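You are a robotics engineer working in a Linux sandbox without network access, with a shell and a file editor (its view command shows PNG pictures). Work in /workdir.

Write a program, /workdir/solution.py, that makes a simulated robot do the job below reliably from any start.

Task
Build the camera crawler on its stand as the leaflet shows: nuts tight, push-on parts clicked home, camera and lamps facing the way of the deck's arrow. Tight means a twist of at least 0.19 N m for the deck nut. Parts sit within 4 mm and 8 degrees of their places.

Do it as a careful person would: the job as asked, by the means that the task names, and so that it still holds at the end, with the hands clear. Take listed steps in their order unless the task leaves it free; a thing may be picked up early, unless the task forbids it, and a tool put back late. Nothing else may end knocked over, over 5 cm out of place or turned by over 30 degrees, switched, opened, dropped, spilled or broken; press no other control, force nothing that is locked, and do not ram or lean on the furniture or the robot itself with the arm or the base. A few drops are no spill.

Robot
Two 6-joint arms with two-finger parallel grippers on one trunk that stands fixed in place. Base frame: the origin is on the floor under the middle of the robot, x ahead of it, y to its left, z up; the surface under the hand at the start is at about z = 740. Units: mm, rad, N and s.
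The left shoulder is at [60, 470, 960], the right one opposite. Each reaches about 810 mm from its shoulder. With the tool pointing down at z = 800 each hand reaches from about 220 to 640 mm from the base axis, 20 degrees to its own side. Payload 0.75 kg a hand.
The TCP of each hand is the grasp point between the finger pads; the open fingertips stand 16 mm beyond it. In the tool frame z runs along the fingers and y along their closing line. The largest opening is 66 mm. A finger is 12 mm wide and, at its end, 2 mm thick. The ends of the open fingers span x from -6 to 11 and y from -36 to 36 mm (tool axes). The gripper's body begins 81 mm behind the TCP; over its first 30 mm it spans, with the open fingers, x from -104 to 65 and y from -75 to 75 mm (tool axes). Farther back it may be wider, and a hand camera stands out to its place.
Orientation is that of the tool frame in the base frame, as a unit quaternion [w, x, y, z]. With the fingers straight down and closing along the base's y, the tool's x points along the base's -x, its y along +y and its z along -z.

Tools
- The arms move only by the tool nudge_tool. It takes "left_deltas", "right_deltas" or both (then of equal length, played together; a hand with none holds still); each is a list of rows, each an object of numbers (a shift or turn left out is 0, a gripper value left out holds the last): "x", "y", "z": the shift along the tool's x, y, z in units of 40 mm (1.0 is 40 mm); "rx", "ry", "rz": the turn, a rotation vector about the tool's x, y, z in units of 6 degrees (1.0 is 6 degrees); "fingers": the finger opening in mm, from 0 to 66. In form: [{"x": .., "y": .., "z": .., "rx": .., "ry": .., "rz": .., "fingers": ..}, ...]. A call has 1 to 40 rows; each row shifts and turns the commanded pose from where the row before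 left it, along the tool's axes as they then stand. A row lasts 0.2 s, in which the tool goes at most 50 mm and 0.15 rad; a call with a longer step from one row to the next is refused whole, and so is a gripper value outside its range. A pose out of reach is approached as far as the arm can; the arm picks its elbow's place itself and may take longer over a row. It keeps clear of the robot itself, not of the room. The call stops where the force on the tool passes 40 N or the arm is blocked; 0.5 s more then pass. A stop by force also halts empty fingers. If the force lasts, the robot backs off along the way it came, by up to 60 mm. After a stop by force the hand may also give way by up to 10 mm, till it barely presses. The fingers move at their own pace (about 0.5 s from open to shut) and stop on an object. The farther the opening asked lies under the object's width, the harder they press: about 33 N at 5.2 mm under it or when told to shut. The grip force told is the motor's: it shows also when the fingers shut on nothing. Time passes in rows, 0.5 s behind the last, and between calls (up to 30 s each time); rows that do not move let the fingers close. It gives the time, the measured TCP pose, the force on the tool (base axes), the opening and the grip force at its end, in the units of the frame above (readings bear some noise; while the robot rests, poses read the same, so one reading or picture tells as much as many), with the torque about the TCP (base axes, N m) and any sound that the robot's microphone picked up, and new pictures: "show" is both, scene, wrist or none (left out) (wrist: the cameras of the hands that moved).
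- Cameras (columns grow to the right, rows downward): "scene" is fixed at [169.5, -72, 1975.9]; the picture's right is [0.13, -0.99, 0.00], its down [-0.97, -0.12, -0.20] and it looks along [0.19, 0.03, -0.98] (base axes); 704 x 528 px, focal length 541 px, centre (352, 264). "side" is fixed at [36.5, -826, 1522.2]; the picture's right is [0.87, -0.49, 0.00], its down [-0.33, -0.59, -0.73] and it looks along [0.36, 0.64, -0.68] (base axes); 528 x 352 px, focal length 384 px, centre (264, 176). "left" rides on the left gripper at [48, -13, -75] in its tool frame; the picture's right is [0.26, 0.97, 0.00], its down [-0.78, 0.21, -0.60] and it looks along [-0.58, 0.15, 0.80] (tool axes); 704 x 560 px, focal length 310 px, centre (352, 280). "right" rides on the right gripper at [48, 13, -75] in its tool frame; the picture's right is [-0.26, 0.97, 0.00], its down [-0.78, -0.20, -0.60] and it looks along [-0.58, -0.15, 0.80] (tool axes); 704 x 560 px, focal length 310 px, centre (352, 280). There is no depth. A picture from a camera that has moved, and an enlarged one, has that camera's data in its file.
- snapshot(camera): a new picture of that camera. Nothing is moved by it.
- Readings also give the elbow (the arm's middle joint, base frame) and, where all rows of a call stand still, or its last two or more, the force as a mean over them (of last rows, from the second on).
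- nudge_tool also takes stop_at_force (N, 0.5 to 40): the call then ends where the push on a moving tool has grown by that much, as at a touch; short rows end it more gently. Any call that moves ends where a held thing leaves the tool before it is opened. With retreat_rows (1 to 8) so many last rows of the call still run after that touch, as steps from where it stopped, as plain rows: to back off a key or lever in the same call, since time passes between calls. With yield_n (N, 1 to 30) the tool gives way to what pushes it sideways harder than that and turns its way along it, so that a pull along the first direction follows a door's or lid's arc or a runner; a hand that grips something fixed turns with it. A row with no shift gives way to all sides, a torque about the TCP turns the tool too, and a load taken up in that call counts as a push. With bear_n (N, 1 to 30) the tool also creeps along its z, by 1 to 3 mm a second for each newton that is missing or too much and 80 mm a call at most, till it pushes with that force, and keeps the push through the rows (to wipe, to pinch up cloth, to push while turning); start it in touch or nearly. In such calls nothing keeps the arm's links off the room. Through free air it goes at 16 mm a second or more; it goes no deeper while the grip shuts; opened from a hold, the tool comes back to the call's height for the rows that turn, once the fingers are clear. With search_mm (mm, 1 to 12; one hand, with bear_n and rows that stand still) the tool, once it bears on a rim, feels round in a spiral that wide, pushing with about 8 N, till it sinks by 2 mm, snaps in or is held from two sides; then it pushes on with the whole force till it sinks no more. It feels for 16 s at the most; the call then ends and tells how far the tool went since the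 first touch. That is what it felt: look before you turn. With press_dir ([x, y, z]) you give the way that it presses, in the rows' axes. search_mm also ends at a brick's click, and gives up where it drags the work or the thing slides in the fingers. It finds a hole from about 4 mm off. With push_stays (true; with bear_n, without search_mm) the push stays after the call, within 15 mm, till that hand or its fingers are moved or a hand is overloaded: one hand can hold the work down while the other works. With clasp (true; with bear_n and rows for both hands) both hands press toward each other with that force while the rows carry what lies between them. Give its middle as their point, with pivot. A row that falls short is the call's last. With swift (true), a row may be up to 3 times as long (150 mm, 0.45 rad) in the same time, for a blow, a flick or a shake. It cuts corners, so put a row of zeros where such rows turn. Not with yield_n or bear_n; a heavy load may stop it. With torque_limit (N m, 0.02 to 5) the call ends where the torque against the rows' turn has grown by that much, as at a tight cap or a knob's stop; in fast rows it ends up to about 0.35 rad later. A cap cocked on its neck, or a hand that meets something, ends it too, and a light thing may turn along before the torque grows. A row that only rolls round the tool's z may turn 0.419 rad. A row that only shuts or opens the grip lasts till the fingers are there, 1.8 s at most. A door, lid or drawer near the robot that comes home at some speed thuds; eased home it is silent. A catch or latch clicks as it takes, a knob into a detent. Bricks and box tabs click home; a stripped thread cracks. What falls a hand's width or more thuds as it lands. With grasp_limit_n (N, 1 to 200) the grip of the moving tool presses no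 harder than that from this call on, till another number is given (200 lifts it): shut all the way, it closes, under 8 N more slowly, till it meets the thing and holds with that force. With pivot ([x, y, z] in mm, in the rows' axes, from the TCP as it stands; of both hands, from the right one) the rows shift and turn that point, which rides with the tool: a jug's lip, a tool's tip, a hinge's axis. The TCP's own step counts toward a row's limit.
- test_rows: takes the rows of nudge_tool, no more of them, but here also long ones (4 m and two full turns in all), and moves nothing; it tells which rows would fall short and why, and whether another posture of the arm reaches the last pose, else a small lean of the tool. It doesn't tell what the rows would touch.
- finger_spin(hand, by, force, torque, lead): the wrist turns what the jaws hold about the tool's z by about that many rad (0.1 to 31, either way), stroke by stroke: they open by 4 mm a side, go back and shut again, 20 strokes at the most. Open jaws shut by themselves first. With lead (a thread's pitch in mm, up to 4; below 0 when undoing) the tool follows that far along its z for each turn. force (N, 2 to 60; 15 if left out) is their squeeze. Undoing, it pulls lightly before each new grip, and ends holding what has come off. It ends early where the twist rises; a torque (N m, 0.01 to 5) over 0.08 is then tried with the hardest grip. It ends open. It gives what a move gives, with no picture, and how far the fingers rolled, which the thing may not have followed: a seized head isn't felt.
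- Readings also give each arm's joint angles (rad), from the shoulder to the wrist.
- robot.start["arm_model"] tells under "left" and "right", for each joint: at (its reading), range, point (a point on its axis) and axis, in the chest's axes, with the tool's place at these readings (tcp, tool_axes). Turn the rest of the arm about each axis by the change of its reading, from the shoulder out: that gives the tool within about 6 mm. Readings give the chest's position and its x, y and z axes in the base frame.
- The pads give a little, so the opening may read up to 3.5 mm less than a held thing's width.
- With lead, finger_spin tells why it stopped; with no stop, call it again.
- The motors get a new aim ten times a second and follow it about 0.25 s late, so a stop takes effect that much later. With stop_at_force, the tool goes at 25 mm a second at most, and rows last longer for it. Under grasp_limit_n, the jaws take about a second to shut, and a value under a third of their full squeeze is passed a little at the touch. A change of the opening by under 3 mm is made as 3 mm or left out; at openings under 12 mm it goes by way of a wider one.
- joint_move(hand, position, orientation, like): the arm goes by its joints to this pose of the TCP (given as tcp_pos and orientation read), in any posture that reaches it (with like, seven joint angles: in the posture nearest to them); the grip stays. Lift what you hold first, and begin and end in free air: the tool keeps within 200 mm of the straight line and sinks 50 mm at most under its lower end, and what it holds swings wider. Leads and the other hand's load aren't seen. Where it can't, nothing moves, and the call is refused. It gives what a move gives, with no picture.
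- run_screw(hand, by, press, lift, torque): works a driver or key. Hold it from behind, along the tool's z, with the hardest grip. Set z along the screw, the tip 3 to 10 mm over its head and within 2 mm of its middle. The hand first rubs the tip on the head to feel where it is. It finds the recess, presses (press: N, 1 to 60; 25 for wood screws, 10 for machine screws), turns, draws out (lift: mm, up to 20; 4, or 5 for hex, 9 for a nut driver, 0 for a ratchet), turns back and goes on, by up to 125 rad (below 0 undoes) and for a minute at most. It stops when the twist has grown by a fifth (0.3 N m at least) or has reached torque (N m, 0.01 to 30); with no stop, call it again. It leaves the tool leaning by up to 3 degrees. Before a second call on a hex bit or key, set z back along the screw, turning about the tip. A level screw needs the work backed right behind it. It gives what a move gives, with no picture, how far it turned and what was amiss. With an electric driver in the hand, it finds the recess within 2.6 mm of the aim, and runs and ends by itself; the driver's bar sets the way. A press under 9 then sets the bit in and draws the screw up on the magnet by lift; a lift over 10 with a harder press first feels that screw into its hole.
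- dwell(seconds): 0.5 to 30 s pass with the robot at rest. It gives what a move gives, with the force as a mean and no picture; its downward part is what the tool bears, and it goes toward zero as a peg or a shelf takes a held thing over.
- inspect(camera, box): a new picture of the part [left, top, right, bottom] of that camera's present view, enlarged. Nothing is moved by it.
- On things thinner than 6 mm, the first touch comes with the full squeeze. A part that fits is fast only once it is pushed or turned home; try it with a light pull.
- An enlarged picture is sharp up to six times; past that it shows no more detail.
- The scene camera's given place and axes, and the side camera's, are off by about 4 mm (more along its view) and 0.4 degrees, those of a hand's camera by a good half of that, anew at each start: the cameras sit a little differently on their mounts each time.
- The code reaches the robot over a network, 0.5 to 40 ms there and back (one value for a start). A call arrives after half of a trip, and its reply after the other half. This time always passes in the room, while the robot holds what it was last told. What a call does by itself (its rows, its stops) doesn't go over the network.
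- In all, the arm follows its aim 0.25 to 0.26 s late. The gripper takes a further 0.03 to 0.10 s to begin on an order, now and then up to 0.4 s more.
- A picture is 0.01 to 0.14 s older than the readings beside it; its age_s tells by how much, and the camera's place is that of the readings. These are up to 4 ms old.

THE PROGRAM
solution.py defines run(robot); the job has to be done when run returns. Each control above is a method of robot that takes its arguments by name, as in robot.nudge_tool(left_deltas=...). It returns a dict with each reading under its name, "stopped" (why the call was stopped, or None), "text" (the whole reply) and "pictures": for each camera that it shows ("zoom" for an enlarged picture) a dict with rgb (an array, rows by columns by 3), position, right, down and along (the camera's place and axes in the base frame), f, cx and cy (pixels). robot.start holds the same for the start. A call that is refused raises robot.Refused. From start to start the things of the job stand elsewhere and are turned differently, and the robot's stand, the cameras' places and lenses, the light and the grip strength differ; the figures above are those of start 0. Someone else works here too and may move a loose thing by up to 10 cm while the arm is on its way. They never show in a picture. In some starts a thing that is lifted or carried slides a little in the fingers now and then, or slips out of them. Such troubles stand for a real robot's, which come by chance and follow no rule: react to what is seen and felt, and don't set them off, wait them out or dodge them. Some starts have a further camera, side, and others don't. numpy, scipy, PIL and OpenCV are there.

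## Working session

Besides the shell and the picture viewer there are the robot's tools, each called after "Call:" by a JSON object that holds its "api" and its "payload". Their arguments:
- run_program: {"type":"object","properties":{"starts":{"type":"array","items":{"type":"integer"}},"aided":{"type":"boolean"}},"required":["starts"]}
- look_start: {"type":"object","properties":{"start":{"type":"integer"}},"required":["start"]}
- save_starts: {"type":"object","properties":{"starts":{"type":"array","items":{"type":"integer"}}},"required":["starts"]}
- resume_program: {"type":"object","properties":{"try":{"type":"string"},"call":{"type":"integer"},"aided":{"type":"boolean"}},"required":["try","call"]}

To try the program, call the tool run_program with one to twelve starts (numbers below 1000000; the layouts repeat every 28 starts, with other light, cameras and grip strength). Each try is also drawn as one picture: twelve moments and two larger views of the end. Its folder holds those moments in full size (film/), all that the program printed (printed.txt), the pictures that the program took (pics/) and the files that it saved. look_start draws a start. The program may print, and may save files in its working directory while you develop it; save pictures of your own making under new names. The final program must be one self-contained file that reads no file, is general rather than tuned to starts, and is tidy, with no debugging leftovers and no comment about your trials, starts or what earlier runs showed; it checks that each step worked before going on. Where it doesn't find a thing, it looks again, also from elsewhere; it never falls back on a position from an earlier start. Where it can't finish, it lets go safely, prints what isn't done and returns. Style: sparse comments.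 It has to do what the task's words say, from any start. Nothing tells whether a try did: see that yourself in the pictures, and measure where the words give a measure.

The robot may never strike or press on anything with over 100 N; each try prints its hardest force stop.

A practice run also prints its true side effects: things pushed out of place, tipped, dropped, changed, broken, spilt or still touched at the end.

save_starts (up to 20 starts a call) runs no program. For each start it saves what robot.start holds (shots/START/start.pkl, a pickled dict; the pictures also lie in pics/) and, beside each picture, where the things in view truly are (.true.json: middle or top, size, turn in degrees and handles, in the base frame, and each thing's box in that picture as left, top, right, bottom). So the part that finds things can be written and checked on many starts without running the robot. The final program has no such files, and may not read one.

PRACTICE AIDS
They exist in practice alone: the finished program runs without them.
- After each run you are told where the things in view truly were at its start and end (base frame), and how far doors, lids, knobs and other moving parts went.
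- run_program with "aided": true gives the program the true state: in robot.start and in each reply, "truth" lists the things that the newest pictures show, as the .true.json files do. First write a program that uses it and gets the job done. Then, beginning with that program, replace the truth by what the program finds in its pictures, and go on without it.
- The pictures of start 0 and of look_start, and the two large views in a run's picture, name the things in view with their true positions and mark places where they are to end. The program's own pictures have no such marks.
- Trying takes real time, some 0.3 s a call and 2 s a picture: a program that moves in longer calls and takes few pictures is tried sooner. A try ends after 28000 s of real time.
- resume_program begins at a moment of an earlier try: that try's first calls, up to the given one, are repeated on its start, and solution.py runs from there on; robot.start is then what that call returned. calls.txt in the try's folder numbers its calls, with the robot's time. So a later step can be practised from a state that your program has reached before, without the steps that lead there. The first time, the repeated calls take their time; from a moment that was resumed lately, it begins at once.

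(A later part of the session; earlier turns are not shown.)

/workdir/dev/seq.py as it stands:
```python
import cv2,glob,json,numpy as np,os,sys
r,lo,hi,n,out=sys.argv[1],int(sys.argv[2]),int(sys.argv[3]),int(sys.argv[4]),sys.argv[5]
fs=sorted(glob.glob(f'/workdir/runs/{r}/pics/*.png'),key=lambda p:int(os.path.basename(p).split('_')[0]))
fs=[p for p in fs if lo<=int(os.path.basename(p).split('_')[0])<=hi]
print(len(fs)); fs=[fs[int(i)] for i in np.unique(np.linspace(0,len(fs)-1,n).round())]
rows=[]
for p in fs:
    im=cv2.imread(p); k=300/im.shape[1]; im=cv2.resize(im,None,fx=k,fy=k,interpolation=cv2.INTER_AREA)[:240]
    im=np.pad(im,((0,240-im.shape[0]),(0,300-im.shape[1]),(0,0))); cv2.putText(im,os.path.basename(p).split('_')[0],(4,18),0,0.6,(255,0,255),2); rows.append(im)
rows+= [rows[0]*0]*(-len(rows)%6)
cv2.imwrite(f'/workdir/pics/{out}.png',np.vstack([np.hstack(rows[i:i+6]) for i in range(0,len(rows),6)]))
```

Call:
{"api": "run_program", "payload": {"starts": [2097,2099,2072,2073,2074,2075,2076]}}

```text
start 2097: the program ran to its end; ended at 1336 s after 637 calls; force stops 0; side effects: none; picture: runs/068_start2097/film.png
truly, at the start (base frame, mm): work stand middle [510.0, 143.0, 768.0], turned 23.0 degrees; crawler chassis middle [412.0, 591.0, 778.0], turned 10.0 degrees; drive wheel unit middle [479.0, -101.0, 787.0], turned -90.0 degrees; drive wheel unit middle [479.0, -189.0, 787.0], turned -90.0 degrees; drive wheel unit middle [550.0, -30.0, 768.0], turned 93.0 degrees; drive wheel unit middle [666.0, -161.0, 768.0], turned -171.0 degrees; battery pack middle [376.0, 382.0, 762.0], turned -86.0 degrees; crawler bumper middle [392.0, -395.0, 750.0], turned -12.0 degrees; crawler bumper middle [363.0, -224.0, 759.0],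 turned -93.0 degrees; crawler deck middle [513.0, 391.0, 769.0], turned 4.0 degrees; roll bar middle [467.0, -263.0, 799.0], turned 0.0 degrees; roll bar middle [467.0, -309.0, 799.0], turned 0.0 degrees; radio receiver middle [453.0, 275.0, 752.0], turned -82.0 degrees; mast camera middle [609.0, -305.0, 769.0], turned -2.0 degrees; deck nut middle [286.0, -31.0, 752.0], turned 164.0 degrees; deck nut middle [372.0, 114.0, 752.0], turned -35.0 degrees
truly, at the end (base frame, mm): work stand middle [370.0, 33.0, 768.0], turned -1.0 degrees; crawler chassis middle [630.0, -165.0, 778.0], turned -73.0 degrees; drive wheel unit middle [645.0, -77.0, 778.0], turned 109.0 degrees; drive wheel unit middle [615.0, -252.0, 782.0], turned -72.0 degrees; drive wheel unit middle [519.0, 19.0, 768.0], turned 109.0 degrees; drive wheel unit middle [301.0, -393.0, 768.0], turned -149.0 degrees; battery pack middle [376.0, 382.0, 762.0], turned -86.0 degrees; crawler bumper middle [392.0, -395.0, 750.0], turned -12.0 degrees; crawler bumper middle [330.0, -212.0, 759.0], turned -81.0 degrees; crawler deck middle [513.0, 391.0, 769.0], turned 4.0 degrees; roll bar middle [440.0, -228.0, 799.0], turned 13.0 degrees; roll bar middle [450.0, -272.0, 799.0], turned 13.0 degrees; radio receiver middle [453.0, 275.0, 752.0], turned -82.0 degrees; mast camera middle [578.0, -421.0, 758.0], turned -46.0 degrees; deck nut middle [283.0, -27.0, 752.0], turned 150.0 degrees; deck nut middle [393.0, 215.0, 752.0], turned -22.0 degrees
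Stopped: the crawler is not where it was.
Not done: wheel unit, wheel unit, wheel unit, wheel unit, battery, bumper, bumper, deck, deck nut, deck nut, receiver, mast camera, lamp, lamp, antenna, antenna, roll bar, roll bar.

start 2099: the program ran to its end; ended at 2711 s after 1511 calls; force stops 0; side effects: none; picture: runs/068_start2099/film.png
truly, at the start (base frame, mm): work stand middle [594.0, 156.0, 768.0], turned 87.0 degrees; crawler chassis middle [436.0, 557.0, 779.0], turned -142.0 degrees; drive wheel unit middle [452.0, 126.0, 768.0], turned 69.0 degrees; drive wheel unit middle [529.0, -189.0, 787.0], turned -90.0 degrees; drive wheel unit middle [619.0, -101.0, 787.0], turned -90.0 degrees; drive wheel unit middle [619.0, -189.0, 787.0], turned -90.0 degrees; battery pack middle [410.0, 366.0, 762.0], turned -88.0 degrees; crawler bumper middle [403.0, 24.0, 750.0], turned -114.0 degrees; crawler bumper middle [477.0, -396.0, 750.0], turned 158.0 degrees; crawler deck middle [547.0, 371.0, 769.0], turned 2.0 degrees; roll bar middle [517.0, -263.0, 799.0], turned 0.0 degrees; roll bar middle [517.0, -309.0, 799.0], turned 0.0 degrees; radio receiver middle [320.0, 53.0, 752.0], turned 87.0 degrees; mast camera middle [662.0, -343.0, 763.0], turned -38.0 degrees; deck nut middle [397.0, -236.0, 761.0], turned 174.0 degrees; deck nut middle [358.0, -374.0, 752.0], turned 27.0 degrees
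truly, at the end (base frame, mm): work stand middle [390.0, 113.0, 768.0], turned 68.0 degrees; crawler chassis middle [390.0, 114.0, 816.0], turned 68.0 degrees; drive wheel unit middle [456.0, 171.0, 810.0], turned 68.0 degrees; drive wheel unit middle [398.0, 26.0, 810.0], turned 68.0 degrees; drive wheel unit middle [381.0, 202.0, 810.0], turned -112.0 degrees; drive wheel unit middle [323.0, 57.0, 810.0], turned -112.0 degrees; battery pack middle [390.0, 113.0, 813.0], turned -112.0 degrees; crawler bumper middle [431.0, 218.0, 806.0], turned -111.0 degrees; crawler bumper middle [347.0, 9.0, 806.0], turned 68.0 degrees; crawler deck middle [390.0, 113.0, 841.0], turned 68.0 degrees; roll bar middle [427.0, 98.0, 883.0], turned 68.0 degrees; roll bar middle [353.0, 128.0, 883.0], turned 68.0 degrees; radio receiver middle [359.0, 36.0, 846.0], turned 68.0 degrees; mast camera middle [391.0, 117.0, 875.0], turned 69.0 degrees; deck nut middle [371.0, 67.0, 846.0], turned -156.0 degrees; deck nut middle [408.0, 160.0, 846.0], turned 127.0 degrees
The crawler is built.

start 2072: the program ran to its end; ended at 2549 s after 1405 calls; force stops 0; side effects: none; picture: runs/068_start2072/film.png
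truly, at the start (base frame, mm): work stand middle [512.0, -15.0, 768.0], turned -118.0 degrees; crawler chassis middle [437.0, 473.0, 776.0], turned 159.0 degrees; drive wheel unit middle [479.0, -251.0, 787.0], turned -90.0 degrees; drive wheel unit middle [479.0, -339.0, 787.0], turned -90.0 degrees; drive wheel unit middle [361.0, -71.0, 768.0], turned -97.0 degrees; drive wheel unit middle [652.0, -465.0, 769.0], turned -70.0 degrees; battery pack middle [492.0, 161.0, 760.0], turned 112.0 degrees; crawler bumper middle [296.0, -490.0, 757.0], turned -171.0 degrees; crawler bumper middle [404.0, -541.0, 750.0], turned 56.0 degrees; crawler deck middle [541.0, 292.0, 766.0], turned 2.0 degrees; roll bar middle [467.0, -413.0, 799.0], turned 0.0 degrees; roll bar middle [467.0, -459.0, 799.0], turned 0.0 degrees; radio receiver middle [313.0, 339.0, 761.0], turned 156.0 degrees; mast camera middle [479.0, -162.0, 760.0], turned 3.0 degrees; deck nut middle [317.0, -166.0, 752.0], turned 86.0 degrees; deck nut middle [695.0, -302.0, 752.0], turned -116.0 degrees
truly, at the end (base frame, mm): work stand middle [393.0, -55.0, 768.0], turned 164.0 degrees; crawler chassis middle [394.0, -56.0, 816.0], turned -16.0 degrees; drive wheel unit middle [330.0, 5.0, 810.0], turned 163.0 degrees; drive wheel unit middle [307.0, -73.0, 810.0], turned -16.0 degrees; drive wheel unit middle [480.0, -38.0, 810.0], turned 164.0 degrees; drive wheel unit middle [457.0, -117.0, 810.0], turned -16.0 degrees; battery pack middle [393.0, -55.0, 813.0], turned 164.0 degrees; crawler bumper middle [285.0, -25.0, 806.0], turned -17.0 degrees; crawler bumper middle [502.0, -87.0, 806.0], turned -17.0 degrees; crawler deck middle [394.0, -56.0, 841.0], turned -16.0 degrees; roll bar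 middle [383.0, -95.0, 883.0], turned 165.0 degrees; roll bar middle [405.0, -17.0, 883.0], turned -16.0 degrees; radio receiver middle [314.0, -34.0, 846.0], turned 164.0 degrees; mast camera middle [397.0, -57.0, 875.0], turned -15.0 degrees; deck nut middle [346.0, -42.0, 846.0], turned 58.0 degrees; deck nut middle [442.0, -70.0, 846.0], turned -98.0 degrees
The crawler is built.

start 2073: the program ran to its end; ended at 2385 s after 1316 calls; force stops 0; side effects: none; picture: runs/068_start2073/film.png
truly, at the start (base frame, mm): work stand middle [453.0, 37.0, 768.0], turned -178.0 degrees; crawler chassis middle [398.0, 450.0, 779.0], turned -162.0 degrees; drive wheel unit middle [581.0, -318.0, 787.0], turned -23.0 degrees; drive wheel unit middle [479.0, -289.0, 787.0], turned -90.0 degrees; drive wheel unit middle [569.0, -201.0, 787.0], turned -90.0 degrees; drive wheel unit middle [425.0, -494.0, 768.0], turned 2.0 degrees; battery pack middle [376.0, 254.0, 762.0], turned -86.0 degrees; crawler bumper middle [295.0, -328.0, 759.0], turned 173.0 degrees; crawler bumper middle [520.0, -510.0, 750.0], turned 147.0 degrees; crawler deck middle [506.0, 239.0, 765.0], turned 122.0 degrees; roll bar middle [467.0, -363.0, 799.0], turned 0.0 degrees; roll bar middle [467.0, -409.0, 799.0], turned 0.0 degrees; radio receiver middle [316.0, 310.0, 761.0], turned 84.0 degrees; mast camera middle [624.0, -434.0, 769.0], turned -50.0 degrees; deck nut middle [546.0, -73.0, 752.0], turned 67.0 degrees; deck nut middle [359.0, -110.0, 752.0], turned -58.0 degrees
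truly, at the end (base frame, mm): work stand middle [375.0, -30.0, 768.0], turned 142.0 degrees; crawler chassis middle [375.0, -30.0, 816.0], turned -38.0 degrees; drive wheel unit middle [339.0, 50.0, 810.0], turned 142.0 degrees; drive wheel unit middle [462.0, -46.0, 810.0], turned 142.0 degrees; drive wheel unit middle [410.0, -110.0, 810.0], turned -38.0 degrees; drive wheel unit middle [289.0, -14.0, 810.0], turned -38.0 degrees; battery pack middle [375.0, -30.0, 813.0], turned 142.0 degrees; crawler bumper middle [286.0, 40.0, 806.0], turned 142.0 degrees; crawler bumper middle [463.0, -100.0, 806.0], turned 141.0 degrees; crawler deck middle [374.0, -29.0, 841.0], turned -38.0 degrees; roll bar middle [399.0, 2.0, 883.0], turned -38.0 degrees; roll bar middle [350.0, -61.0, 883.0], turned 142.0 degrees; radio receiver middle [309.0, 21.0, 846.0], turned 142.0 degrees; mast camera middle [377.0, -32.0, 875.0], turned -38.0 degrees; deck nut middle [336.0, 1.0, 846.0], turned 35.0 degrees; deck nut middle [414.0, -61.0, 846.0], turned -87.0 degrees
The crawler is built.

start 2074: the program ran to its end; ended at 2606 s after 1445 calls; force stops 10, the hardest at 54 N; side effects: crawler antenna is still touched; picture: runs/068_start2074/film.png
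truly, at the start (base frame, mm): work stand middle [579.0, 162.0, 768.0], turned 95.0 degrees; crawler chassis middle [483.0, 593.0, 778.0], turned -91.0 degrees; drive wheel unit middle [498.0, -45.0, 772.0], turned 140.0 degrees; drive wheel unit middle [529.0, -189.0, 787.0], turned -90.0 degrees; drive wheel unit middle [619.0, -101.0, 787.0], turned -90.0 degrees; drive wheel unit middle [619.0, -189.0, 787.0], turned -90.0 degrees; battery pack middle [417.0, 373.0, 762.0], turned -91.0 degrees; crawler bumper middle [371.0, -222.0, 759.0], turned -54.0 degrees; crawler bumper middle [337.0, -391.0, 750.0], turned -173.0 degrees; crawler deck middle [554.0, 371.0, 769.0], turned -1.0 degrees; roll bar middle [517.0, -263.0, 799.0], turned 0.0 degrees; roll bar middle [517.0, -309.0, 799.0], turned 0.0 degrees; radio receiver middle [363.0, 18.0, 752.0], turned 15.0 degrees; mast camera middle [681.0, -369.0, 760.0], turned -32.0 degrees; deck nut middle [419.0, -310.0, 761.0], turned -21.0 degrees; deck nut middle [431.0, -417.0, 752.0], turned -81.0 degrees
truly, at the end (base frame, mm): work stand middle [376.0, 66.0, 768.0], turned 81.0 degrees; crawler chassis middle [376.0, 67.0, 816.0], turned 81.0 degrees; drive wheel unit middle [428.0, 137.0, 810.0], turned 80.0 degrees; drive wheel unit middle [403.0, -17.0, 810.0], turned 80.0 degrees; drive wheel unit middle [348.0, 150.0, 810.0], turned -100.0 degrees; drive wheel unit middle [323.0, -3.0, 810.0], turned -99.0 degrees; battery pack middle [376.0, 67.0, 813.0], turned -99.0 degrees; crawler bumper middle [357.0, -45.0, 806.0], turned -100.0 degrees; crawler bumper middle [393.0, 178.0, 806.0], turned 81.0 degrees; crawler deck middle [376.0, 66.0, 841.0], turned 81.0 degrees; roll bar middle [517.0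, -263.0, 799.0], turned 0.0 degrees; roll bar middle [517.0, -309.0, 799.0], turned 0.0 degrees; radio receiver middle [363.0, -16.0, 846.0], turned 82.0 degrees; mast camera middle [377.0, 70.0, 875.0], turned 80.0 degrees; deck nut middle [384.0, 116.0, 846.0], turned -58.0 degrees; deck nut middle [368.0, 17.0, 846.0], turned -85.0 degrees
Stopped: the left arm was stopped: stopped in row 8 (left hand): the force on the tool passed its limit at 41 N (the readings are from after the stop); the commanded pose is now the measured one.
Not done: bumper, bumper, antenna, roll bar, roll bar.

start 2075: the program ran to its end; ended at 2318 s after 1273 calls; force stops 0; side effects: none; picture: runs/068_start2075/film.png
truly, at the start (base frame, mm): work stand middle [535.0, 34.0, 768.0], turned -121.0 degrees; crawler chassis middle [522.0, 577.0, 777.0], turned 6.0 degrees; drive wheel unit middle [384.0, 62.0, 768.0], turned -149.0 degrees; drive wheel unit middle [479.0, -239.0, 787.0], turned -90.0 degrees; drive wheel unit middle [569.0, -151.0, 787.0], turned -90.0 degrees; drive wheel unit middle [569.0, -239.0, 787.0], turned -90.0 degrees; battery pack middle [405.0, 467.0, 762.0], turned 28.0 degrees; crawler bumper middle [405.0, -447.0, 750.0], turned -37.0 degrees; crawler bumper middle [294.0, -327.0, 759.0], turned -176.0 degrees; crawler deck middle [545.0, 357.0, 769.0], turned 0.0 degrees; roll bar middle [467.0, -313.0, 799.0], turned 0.0 degrees; roll bar middle [467.0, -359.0, 799.0], turned 0.0 degrees; radio receiver middle [329.0, 470.0, 761.0], turned 49.0 degrees; mast camera middle [598.0, -396.0, 760.0], turned 11.0 degrees; deck nut middle [266.0, -222.0, 752.0], turned 30.0 degrees; deck nut middle [415.0, -101.0, 752.0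], turned -91.0 degrees
truly, at the end (base frame, mm): work stand middle [358.0, 20.0, 768.0], turned -68.0 degrees; crawler chassis middle [358.0, 20.0, 816.0], turned -69.0 degrees; drive wheel unit middle [367.0, 108.0, 810.0], turned 111.0 degrees; drive wheel unit middle [347.0, -68.0, 810.0], turned -69.0 degrees; drive wheel unit middle [292.0, 77.0, 810.0], turned -69.0 degrees; drive wheel unit middle [424.0, -37.0, 810.0], turned 112.0 degrees; crawler bumper middle [399.0, -85.0, 806.0], turned -69.0 degrees; crawler bumper middle [316.0, 125.0, 806.0], turned 112.0 degrees; crawler deck middle [357.0, 20.0, 841.0], turned 111.0 degrees; roll bar middle [395.0, 34.0, 883.0], turned -69.0 degrees; roll bar middle [320.0, 5.0, 883.0], turned 111.0 degrees; radio receiver middle [388.0, -57.0, 846.0], turned 111.0 degrees; mast camera middle [356.0, 24.0, 875.0], turned 111.0 degrees; deck nut middle [376.0, -27.0, 846.0], turned -5.0 degrees; deck nut middle [339.0, 67.0, 846.0], turned 49.0 degrees; head lamp middle [356.0, 107.0, 852.0], turned 112.0 degrees
The crawler is built.

start 2076: the program ran to its end; ended at 2738 s after 1543 calls; force stops 0; side effects: none; picture: runs/068_start2076/film.png
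truly, at the start (base frame, mm): work stand middle [521.0, 22.0, 768.0], turned -90.0 degrees; crawler chassis middle [502.0, 465.0, 777.0], turned 170.0 degrees; drive wheel unit middle [366.0, -119.0, 768.0], turned -163.0 degrees; drive wheel unit middle [528.0, -285.0, 787.0], turned -91.0 degrees; drive wheel unit middle [619.0, -199.0, 787.0], turned -91.0 degrees; drive wheel unit middle [618.0, -287.0, 787.0], turned -91.0 degrees; battery pack middle [410.0, 216.0, 762.0], turned 84.0 degrees; crawler bumper middle [783.0, -473.0, 750.0], turned -118.0 degrees; crawler bumper middle [340.0, -366.0, 759.0], turned -96.0 degrees; crawler deck middle [555.0, 243.0, 769.0], turned -2.0 degrees; roll bar middle [514.0, -359.0, 799.0], turned -1.0 degrees; roll bar middle [514.0, -405.0, 799.0], turned -1.0 degrees; radio receiver middle [419.0, 133.0, 752.0], turned -83.0 degrees; mast camera middle [584.0, -488.0, 760.0], turned -139.0 degrees; deck nut middle [401.0, -11.0, 752.0], turned -12.0 degrees; deck nut middle [377.0, -280.0, 761.0], turned -55.0 degrees
truly, at the end (base frame, mm): work stand middle [412.0, -10.0, 768.0], turned -119.0 degrees; crawler chassis middle [412.0, -10.0, 816.0], turned -119.0 degrees; drive wheel unit middle [410.0, -98.0, 810.0], turned 61.0 degrees; drive wheel unit middle [486.0, 39.0, 810.0], turned 61.0 degrees; drive wheel unit middle [414.0, 78.0, 810.0], turned -119.0 degrees; drive wheel unit middle [339.0, -59.0, 810.0], turned -118.0 degrees; battery pack middle [413.0, -10.0, 813.0], turned 61.0 degrees; crawler bumper middle [466.0, 89.0, 806.0], turned 62.0 degrees; crawler bumper middle [357.0, -109.0, 806.0], turned -119.0 degrees; crawler deck middle [412.0, -11.0, 841.0], turned 62.0 degrees; roll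 bar middle [448.0, -30.0, 883.0], turned 62.0 degrees; roll bar middle [377.0, 9.0, 883.0], turned 62.0 degrees; radio receiver middle [373.0, -84.0, 846.0], turned 61.0 degrees; mast camera middle [414.0, -7.0, 875.0], turned 62.0 degrees; deck nut middle [436.0, 34.0, 846.0], turned -107.0 degrees; deck nut middle [388.0, -54.0, 846.0], turned -87.0 degrees
The crawler is built.
```

```bash
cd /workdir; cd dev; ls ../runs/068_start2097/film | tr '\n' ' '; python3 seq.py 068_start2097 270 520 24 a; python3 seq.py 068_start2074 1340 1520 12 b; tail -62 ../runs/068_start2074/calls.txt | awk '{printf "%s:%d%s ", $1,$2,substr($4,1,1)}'
```

```text
00_0s.png 01_65s.png 02_105s.png 03_166s.png 04_278s.png 05_391s.png 06_493s.png 07_684s.png 08_921s.png 09_1143s.png 10_1234s.png 11_1336s.png 64
30
1384:2528i 1385:2530n 1386:2531n 1387:2533n 1388:2534n 1389:2536n 1390:2537n 1391:2539n 1392:2541n 1393:2542n 1394:2544n 1395:2545n 1396:2545i 1397:2546i 1398:2549n 1399:2550n 1400:2552n 1401:2552i 1402:2552i 1403:2556n 1404:2556i 1405:2556i 1406:2561n 1407:2561i 1408:2563n 1409:2564n 1410:2564i 1411:2565j 1412:2567n 1413:2567i 1414:2569n 1415:2570n 1416:2570i 1417:2571j 1418:2574n 1419:2575n 1420:2575i 1421:2576j 1422:2578n 1423:2580n 1424:2580i 1425:2581j 1426:2582n 1427:2584n 1428:2584i 1429:2585j 1430:2587n 1431:2589n 1432:2589i 1433:2590j 1434:2592n 1435:2594n 1436:2594i 1437:2595j 1438:2597n 1439:2598n 1440:2598i 1441:2599j 1442:2601n 1443:2602j 1444:2604n 1445:2605n 
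```

View /workdir/runs/068_start2097/film.png

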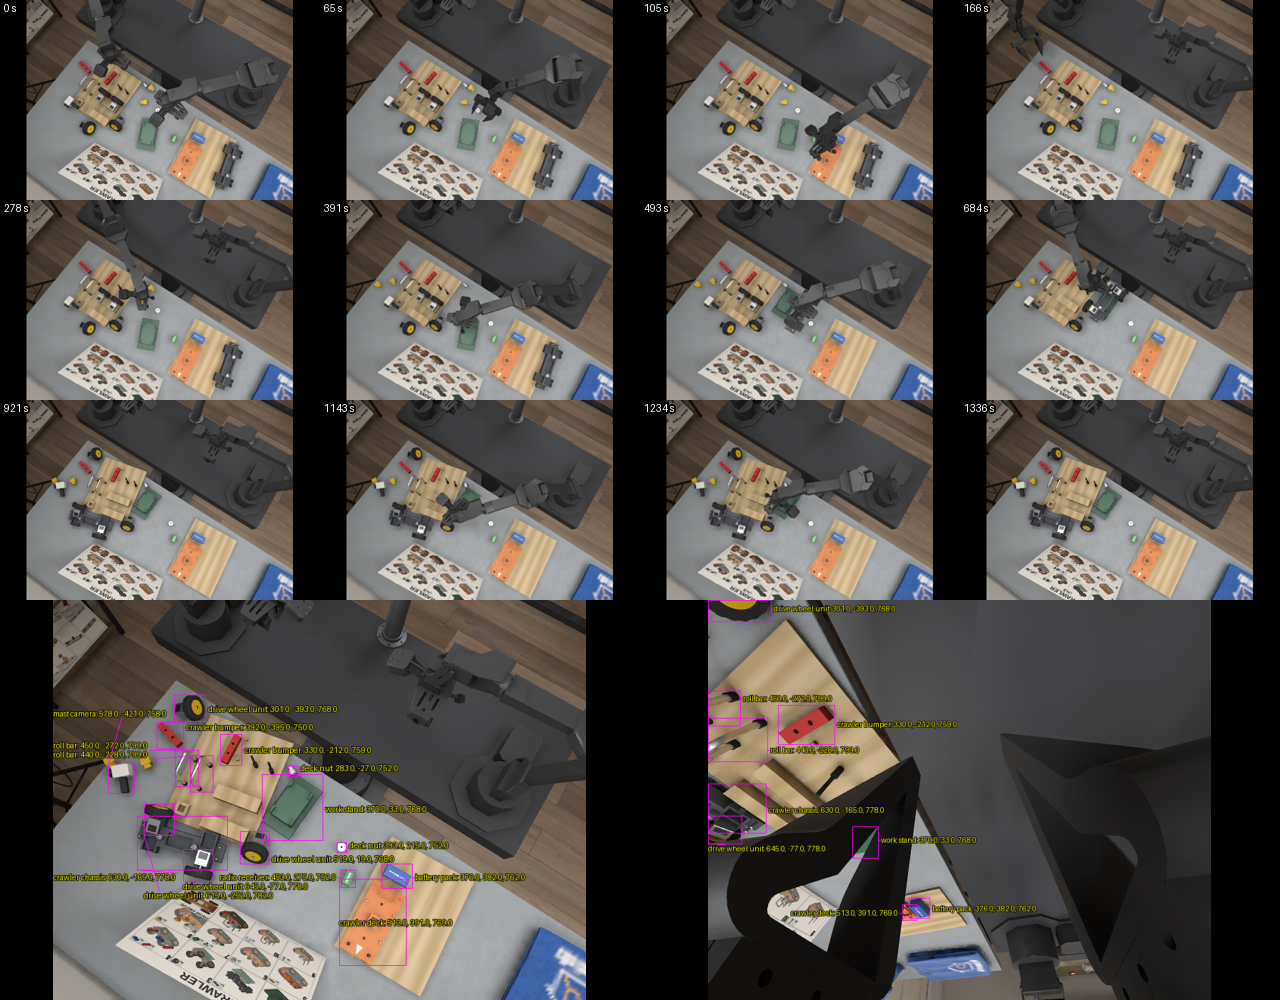

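View /workdir/pics/a.png

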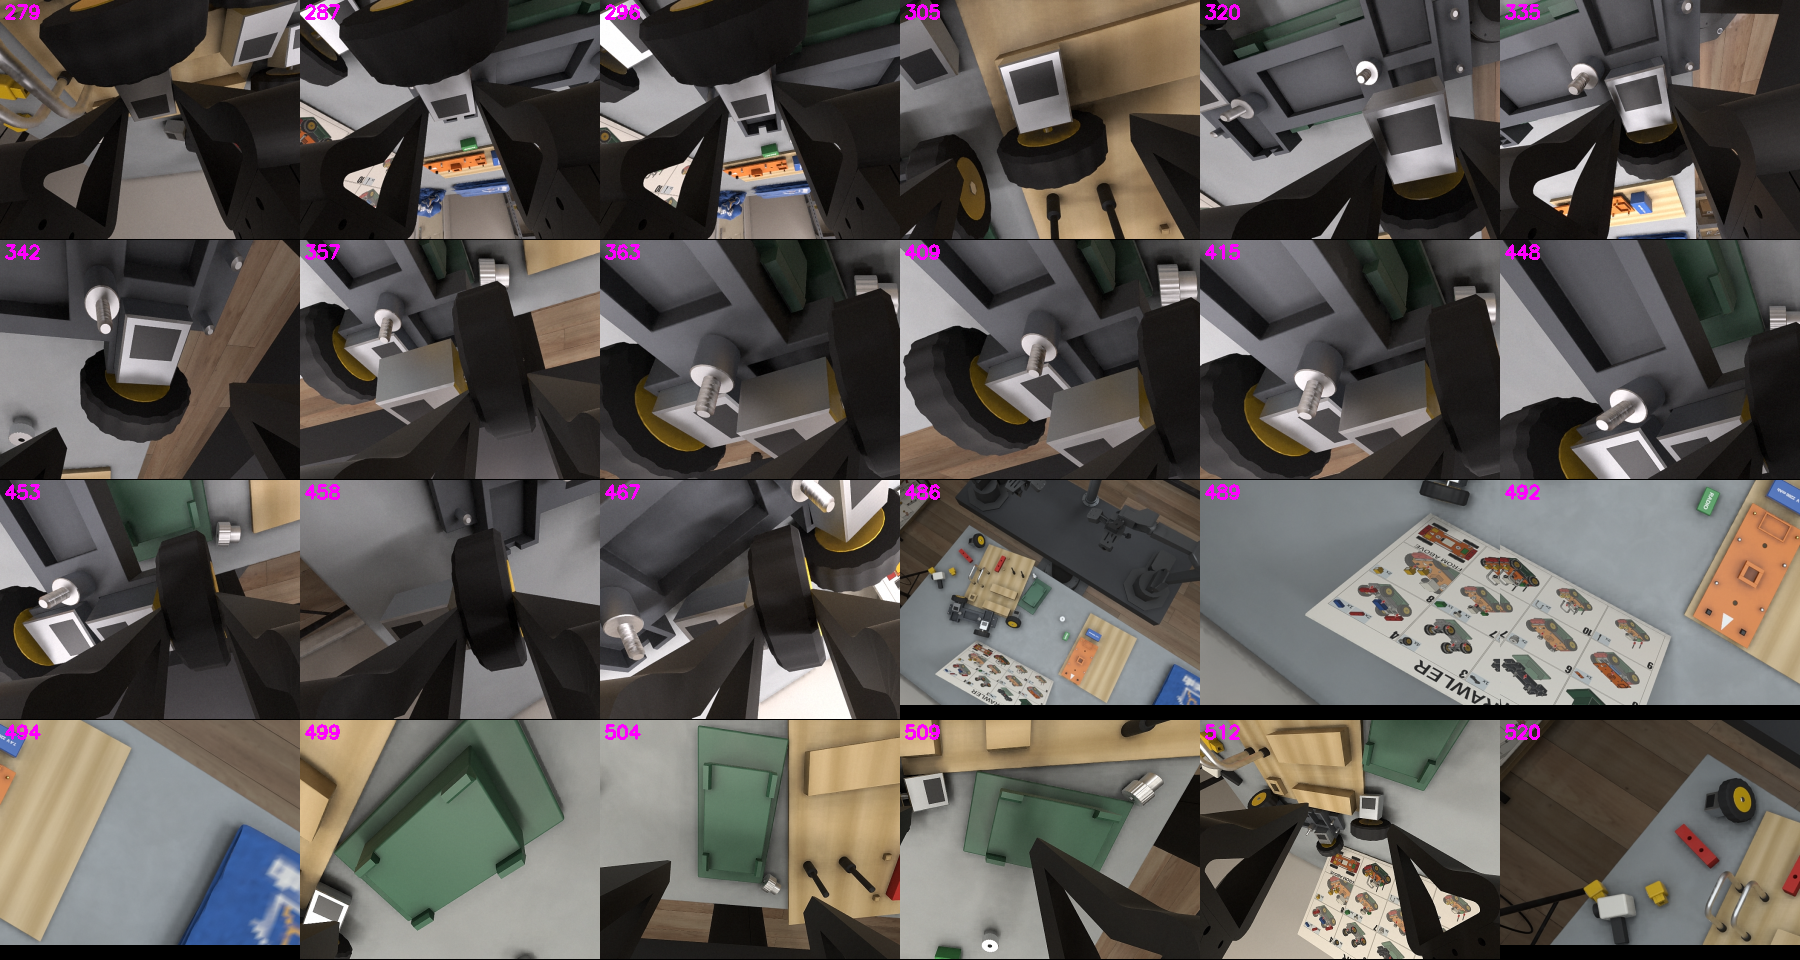

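View /workdir/pics/b.png

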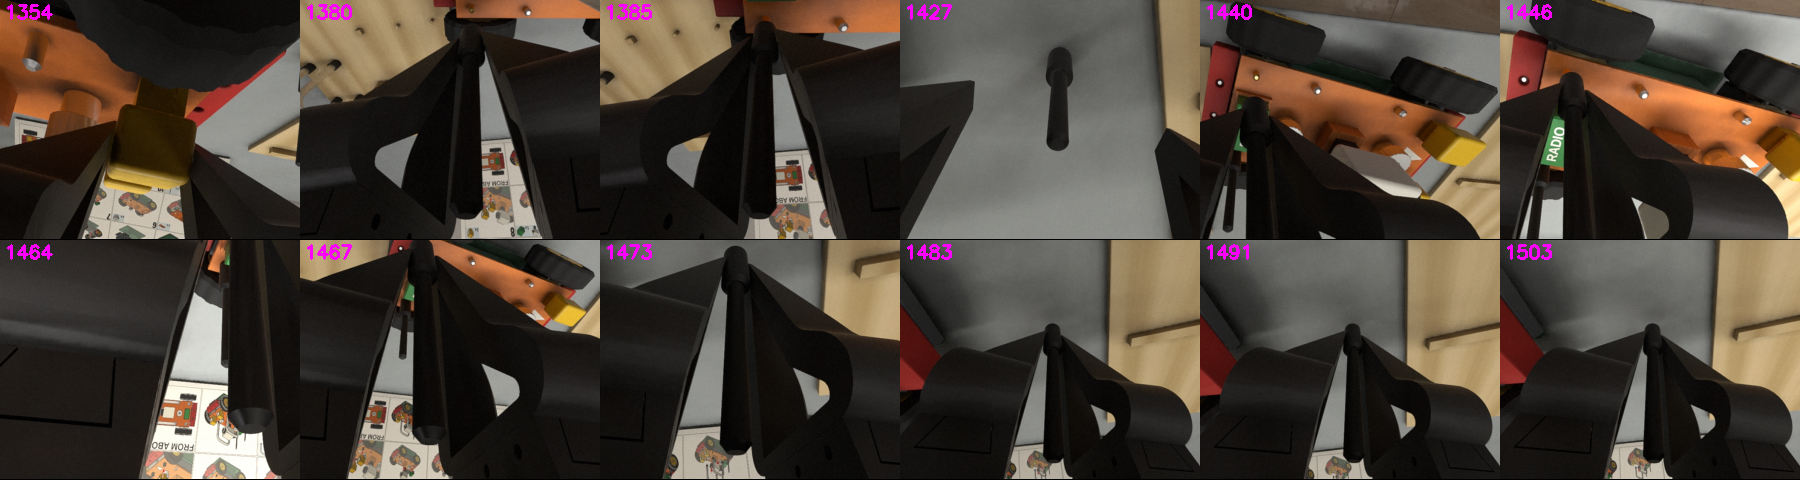

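```bash
cd /workdir; echo; ls -l --time-style=full-iso solution.py dev/final_v1.py dev/final_v2.py; md5sum solution.py dev/final_v1.py dev/final_v2.py; echo; find . -maxdepth 3 -name printed.txt -printf '%TY-%Tm-%Td %TH:%TM  %p\n' | sort | tail -n 16; echo; diff dev/final_v1.py dev/final_v2.py
```

```text
-rw-r--r-- 1 agent agent 158425 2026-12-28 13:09:06.351239196 +0000 dev/final_v1.py
-rw-r--r-- 1 agent agent 158984 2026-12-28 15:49:56.650290482 +0000 dev/final_v2.py
-rw-r--r-- 1 agent agent 158984 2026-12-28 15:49:56.646339830 +0000 solution.py
91e5c21246422f266512ff378e499086  solution.py
f366ccfb39820c7a252685d0ba1ff178  dev/final_v1.py
91e5c21246422f266512ff378e499086  dev/final_v2.py

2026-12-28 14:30  ./runs/066_start2058/printed.txt
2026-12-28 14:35  ./runs/066_start2062/printed.txt
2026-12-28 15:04  ./runs/067_start2069/printed.txt
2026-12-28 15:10  ./runs/067_start2066/printed.txt
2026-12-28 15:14  ./runs/067_start2070/printed.txt
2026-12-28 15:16  ./runs/067_start2065/printed.txt
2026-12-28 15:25  ./runs/067_start2067/printed.txt
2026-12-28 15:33  ./runs/067_start2068/printed.txt
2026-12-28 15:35  ./runs/067_start2071/printed.txt
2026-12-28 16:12  ./runs/068_start2097/printed.txt
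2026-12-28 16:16  ./runs/068_start2073/printed.txt
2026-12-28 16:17  ./runs/068_start2075/printed.txt
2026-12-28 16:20  ./runs/068_start2074/printed.txt
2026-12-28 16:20  ./runs/068_start2076/printed.txt
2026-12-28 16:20  ./runs/068_start2099/printed.txt
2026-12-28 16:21  ./runs/068_start2072/printed.txt

1918a1919
>         self.misses = {kind: np.zeros(len(arms)) for kind in KINDS}
1989a1991
>         options.cost += (RELAY + 1) * self.misses[kind][options.arm]
2778a2781
>             self.misses[seat.kind][self.arms.index(arm)] += 1
2779a2783
>         self.misses[seat.kind][:] = 0
2970c2974
<         """Where the held thing can be laid down as it is held; best where it came from."""
---
>         """Where the held thing can be laid down as it is held and be taken up again; best where it came from."""
2979,2981c2983,2991
<         for i in np.argsort(costs)[:np.isfinite(costs).sum()]:
<             if crowding(terrain, tools[i], arm.width + 8) < 4:
<                 return parts[i]
---
>         ranked = np.argsort(costs)[:np.isfinite(costs).sum()]
>         roomy = list(itertools.islice((parts[i] for i in ranked if crowding(terrain, tools[i], arm.width + 8) < 4), 12))
>         seats = self.empty_seats(thing.kind)[:1]
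>         for T in roomy:
>             part = Thing(thing.kind, T)
>             if not seats or self.routes([part], seats, self.things(thing) + [part])[0][0]:
>                 return T
>         if roomy:
>             return roomy[0]
```

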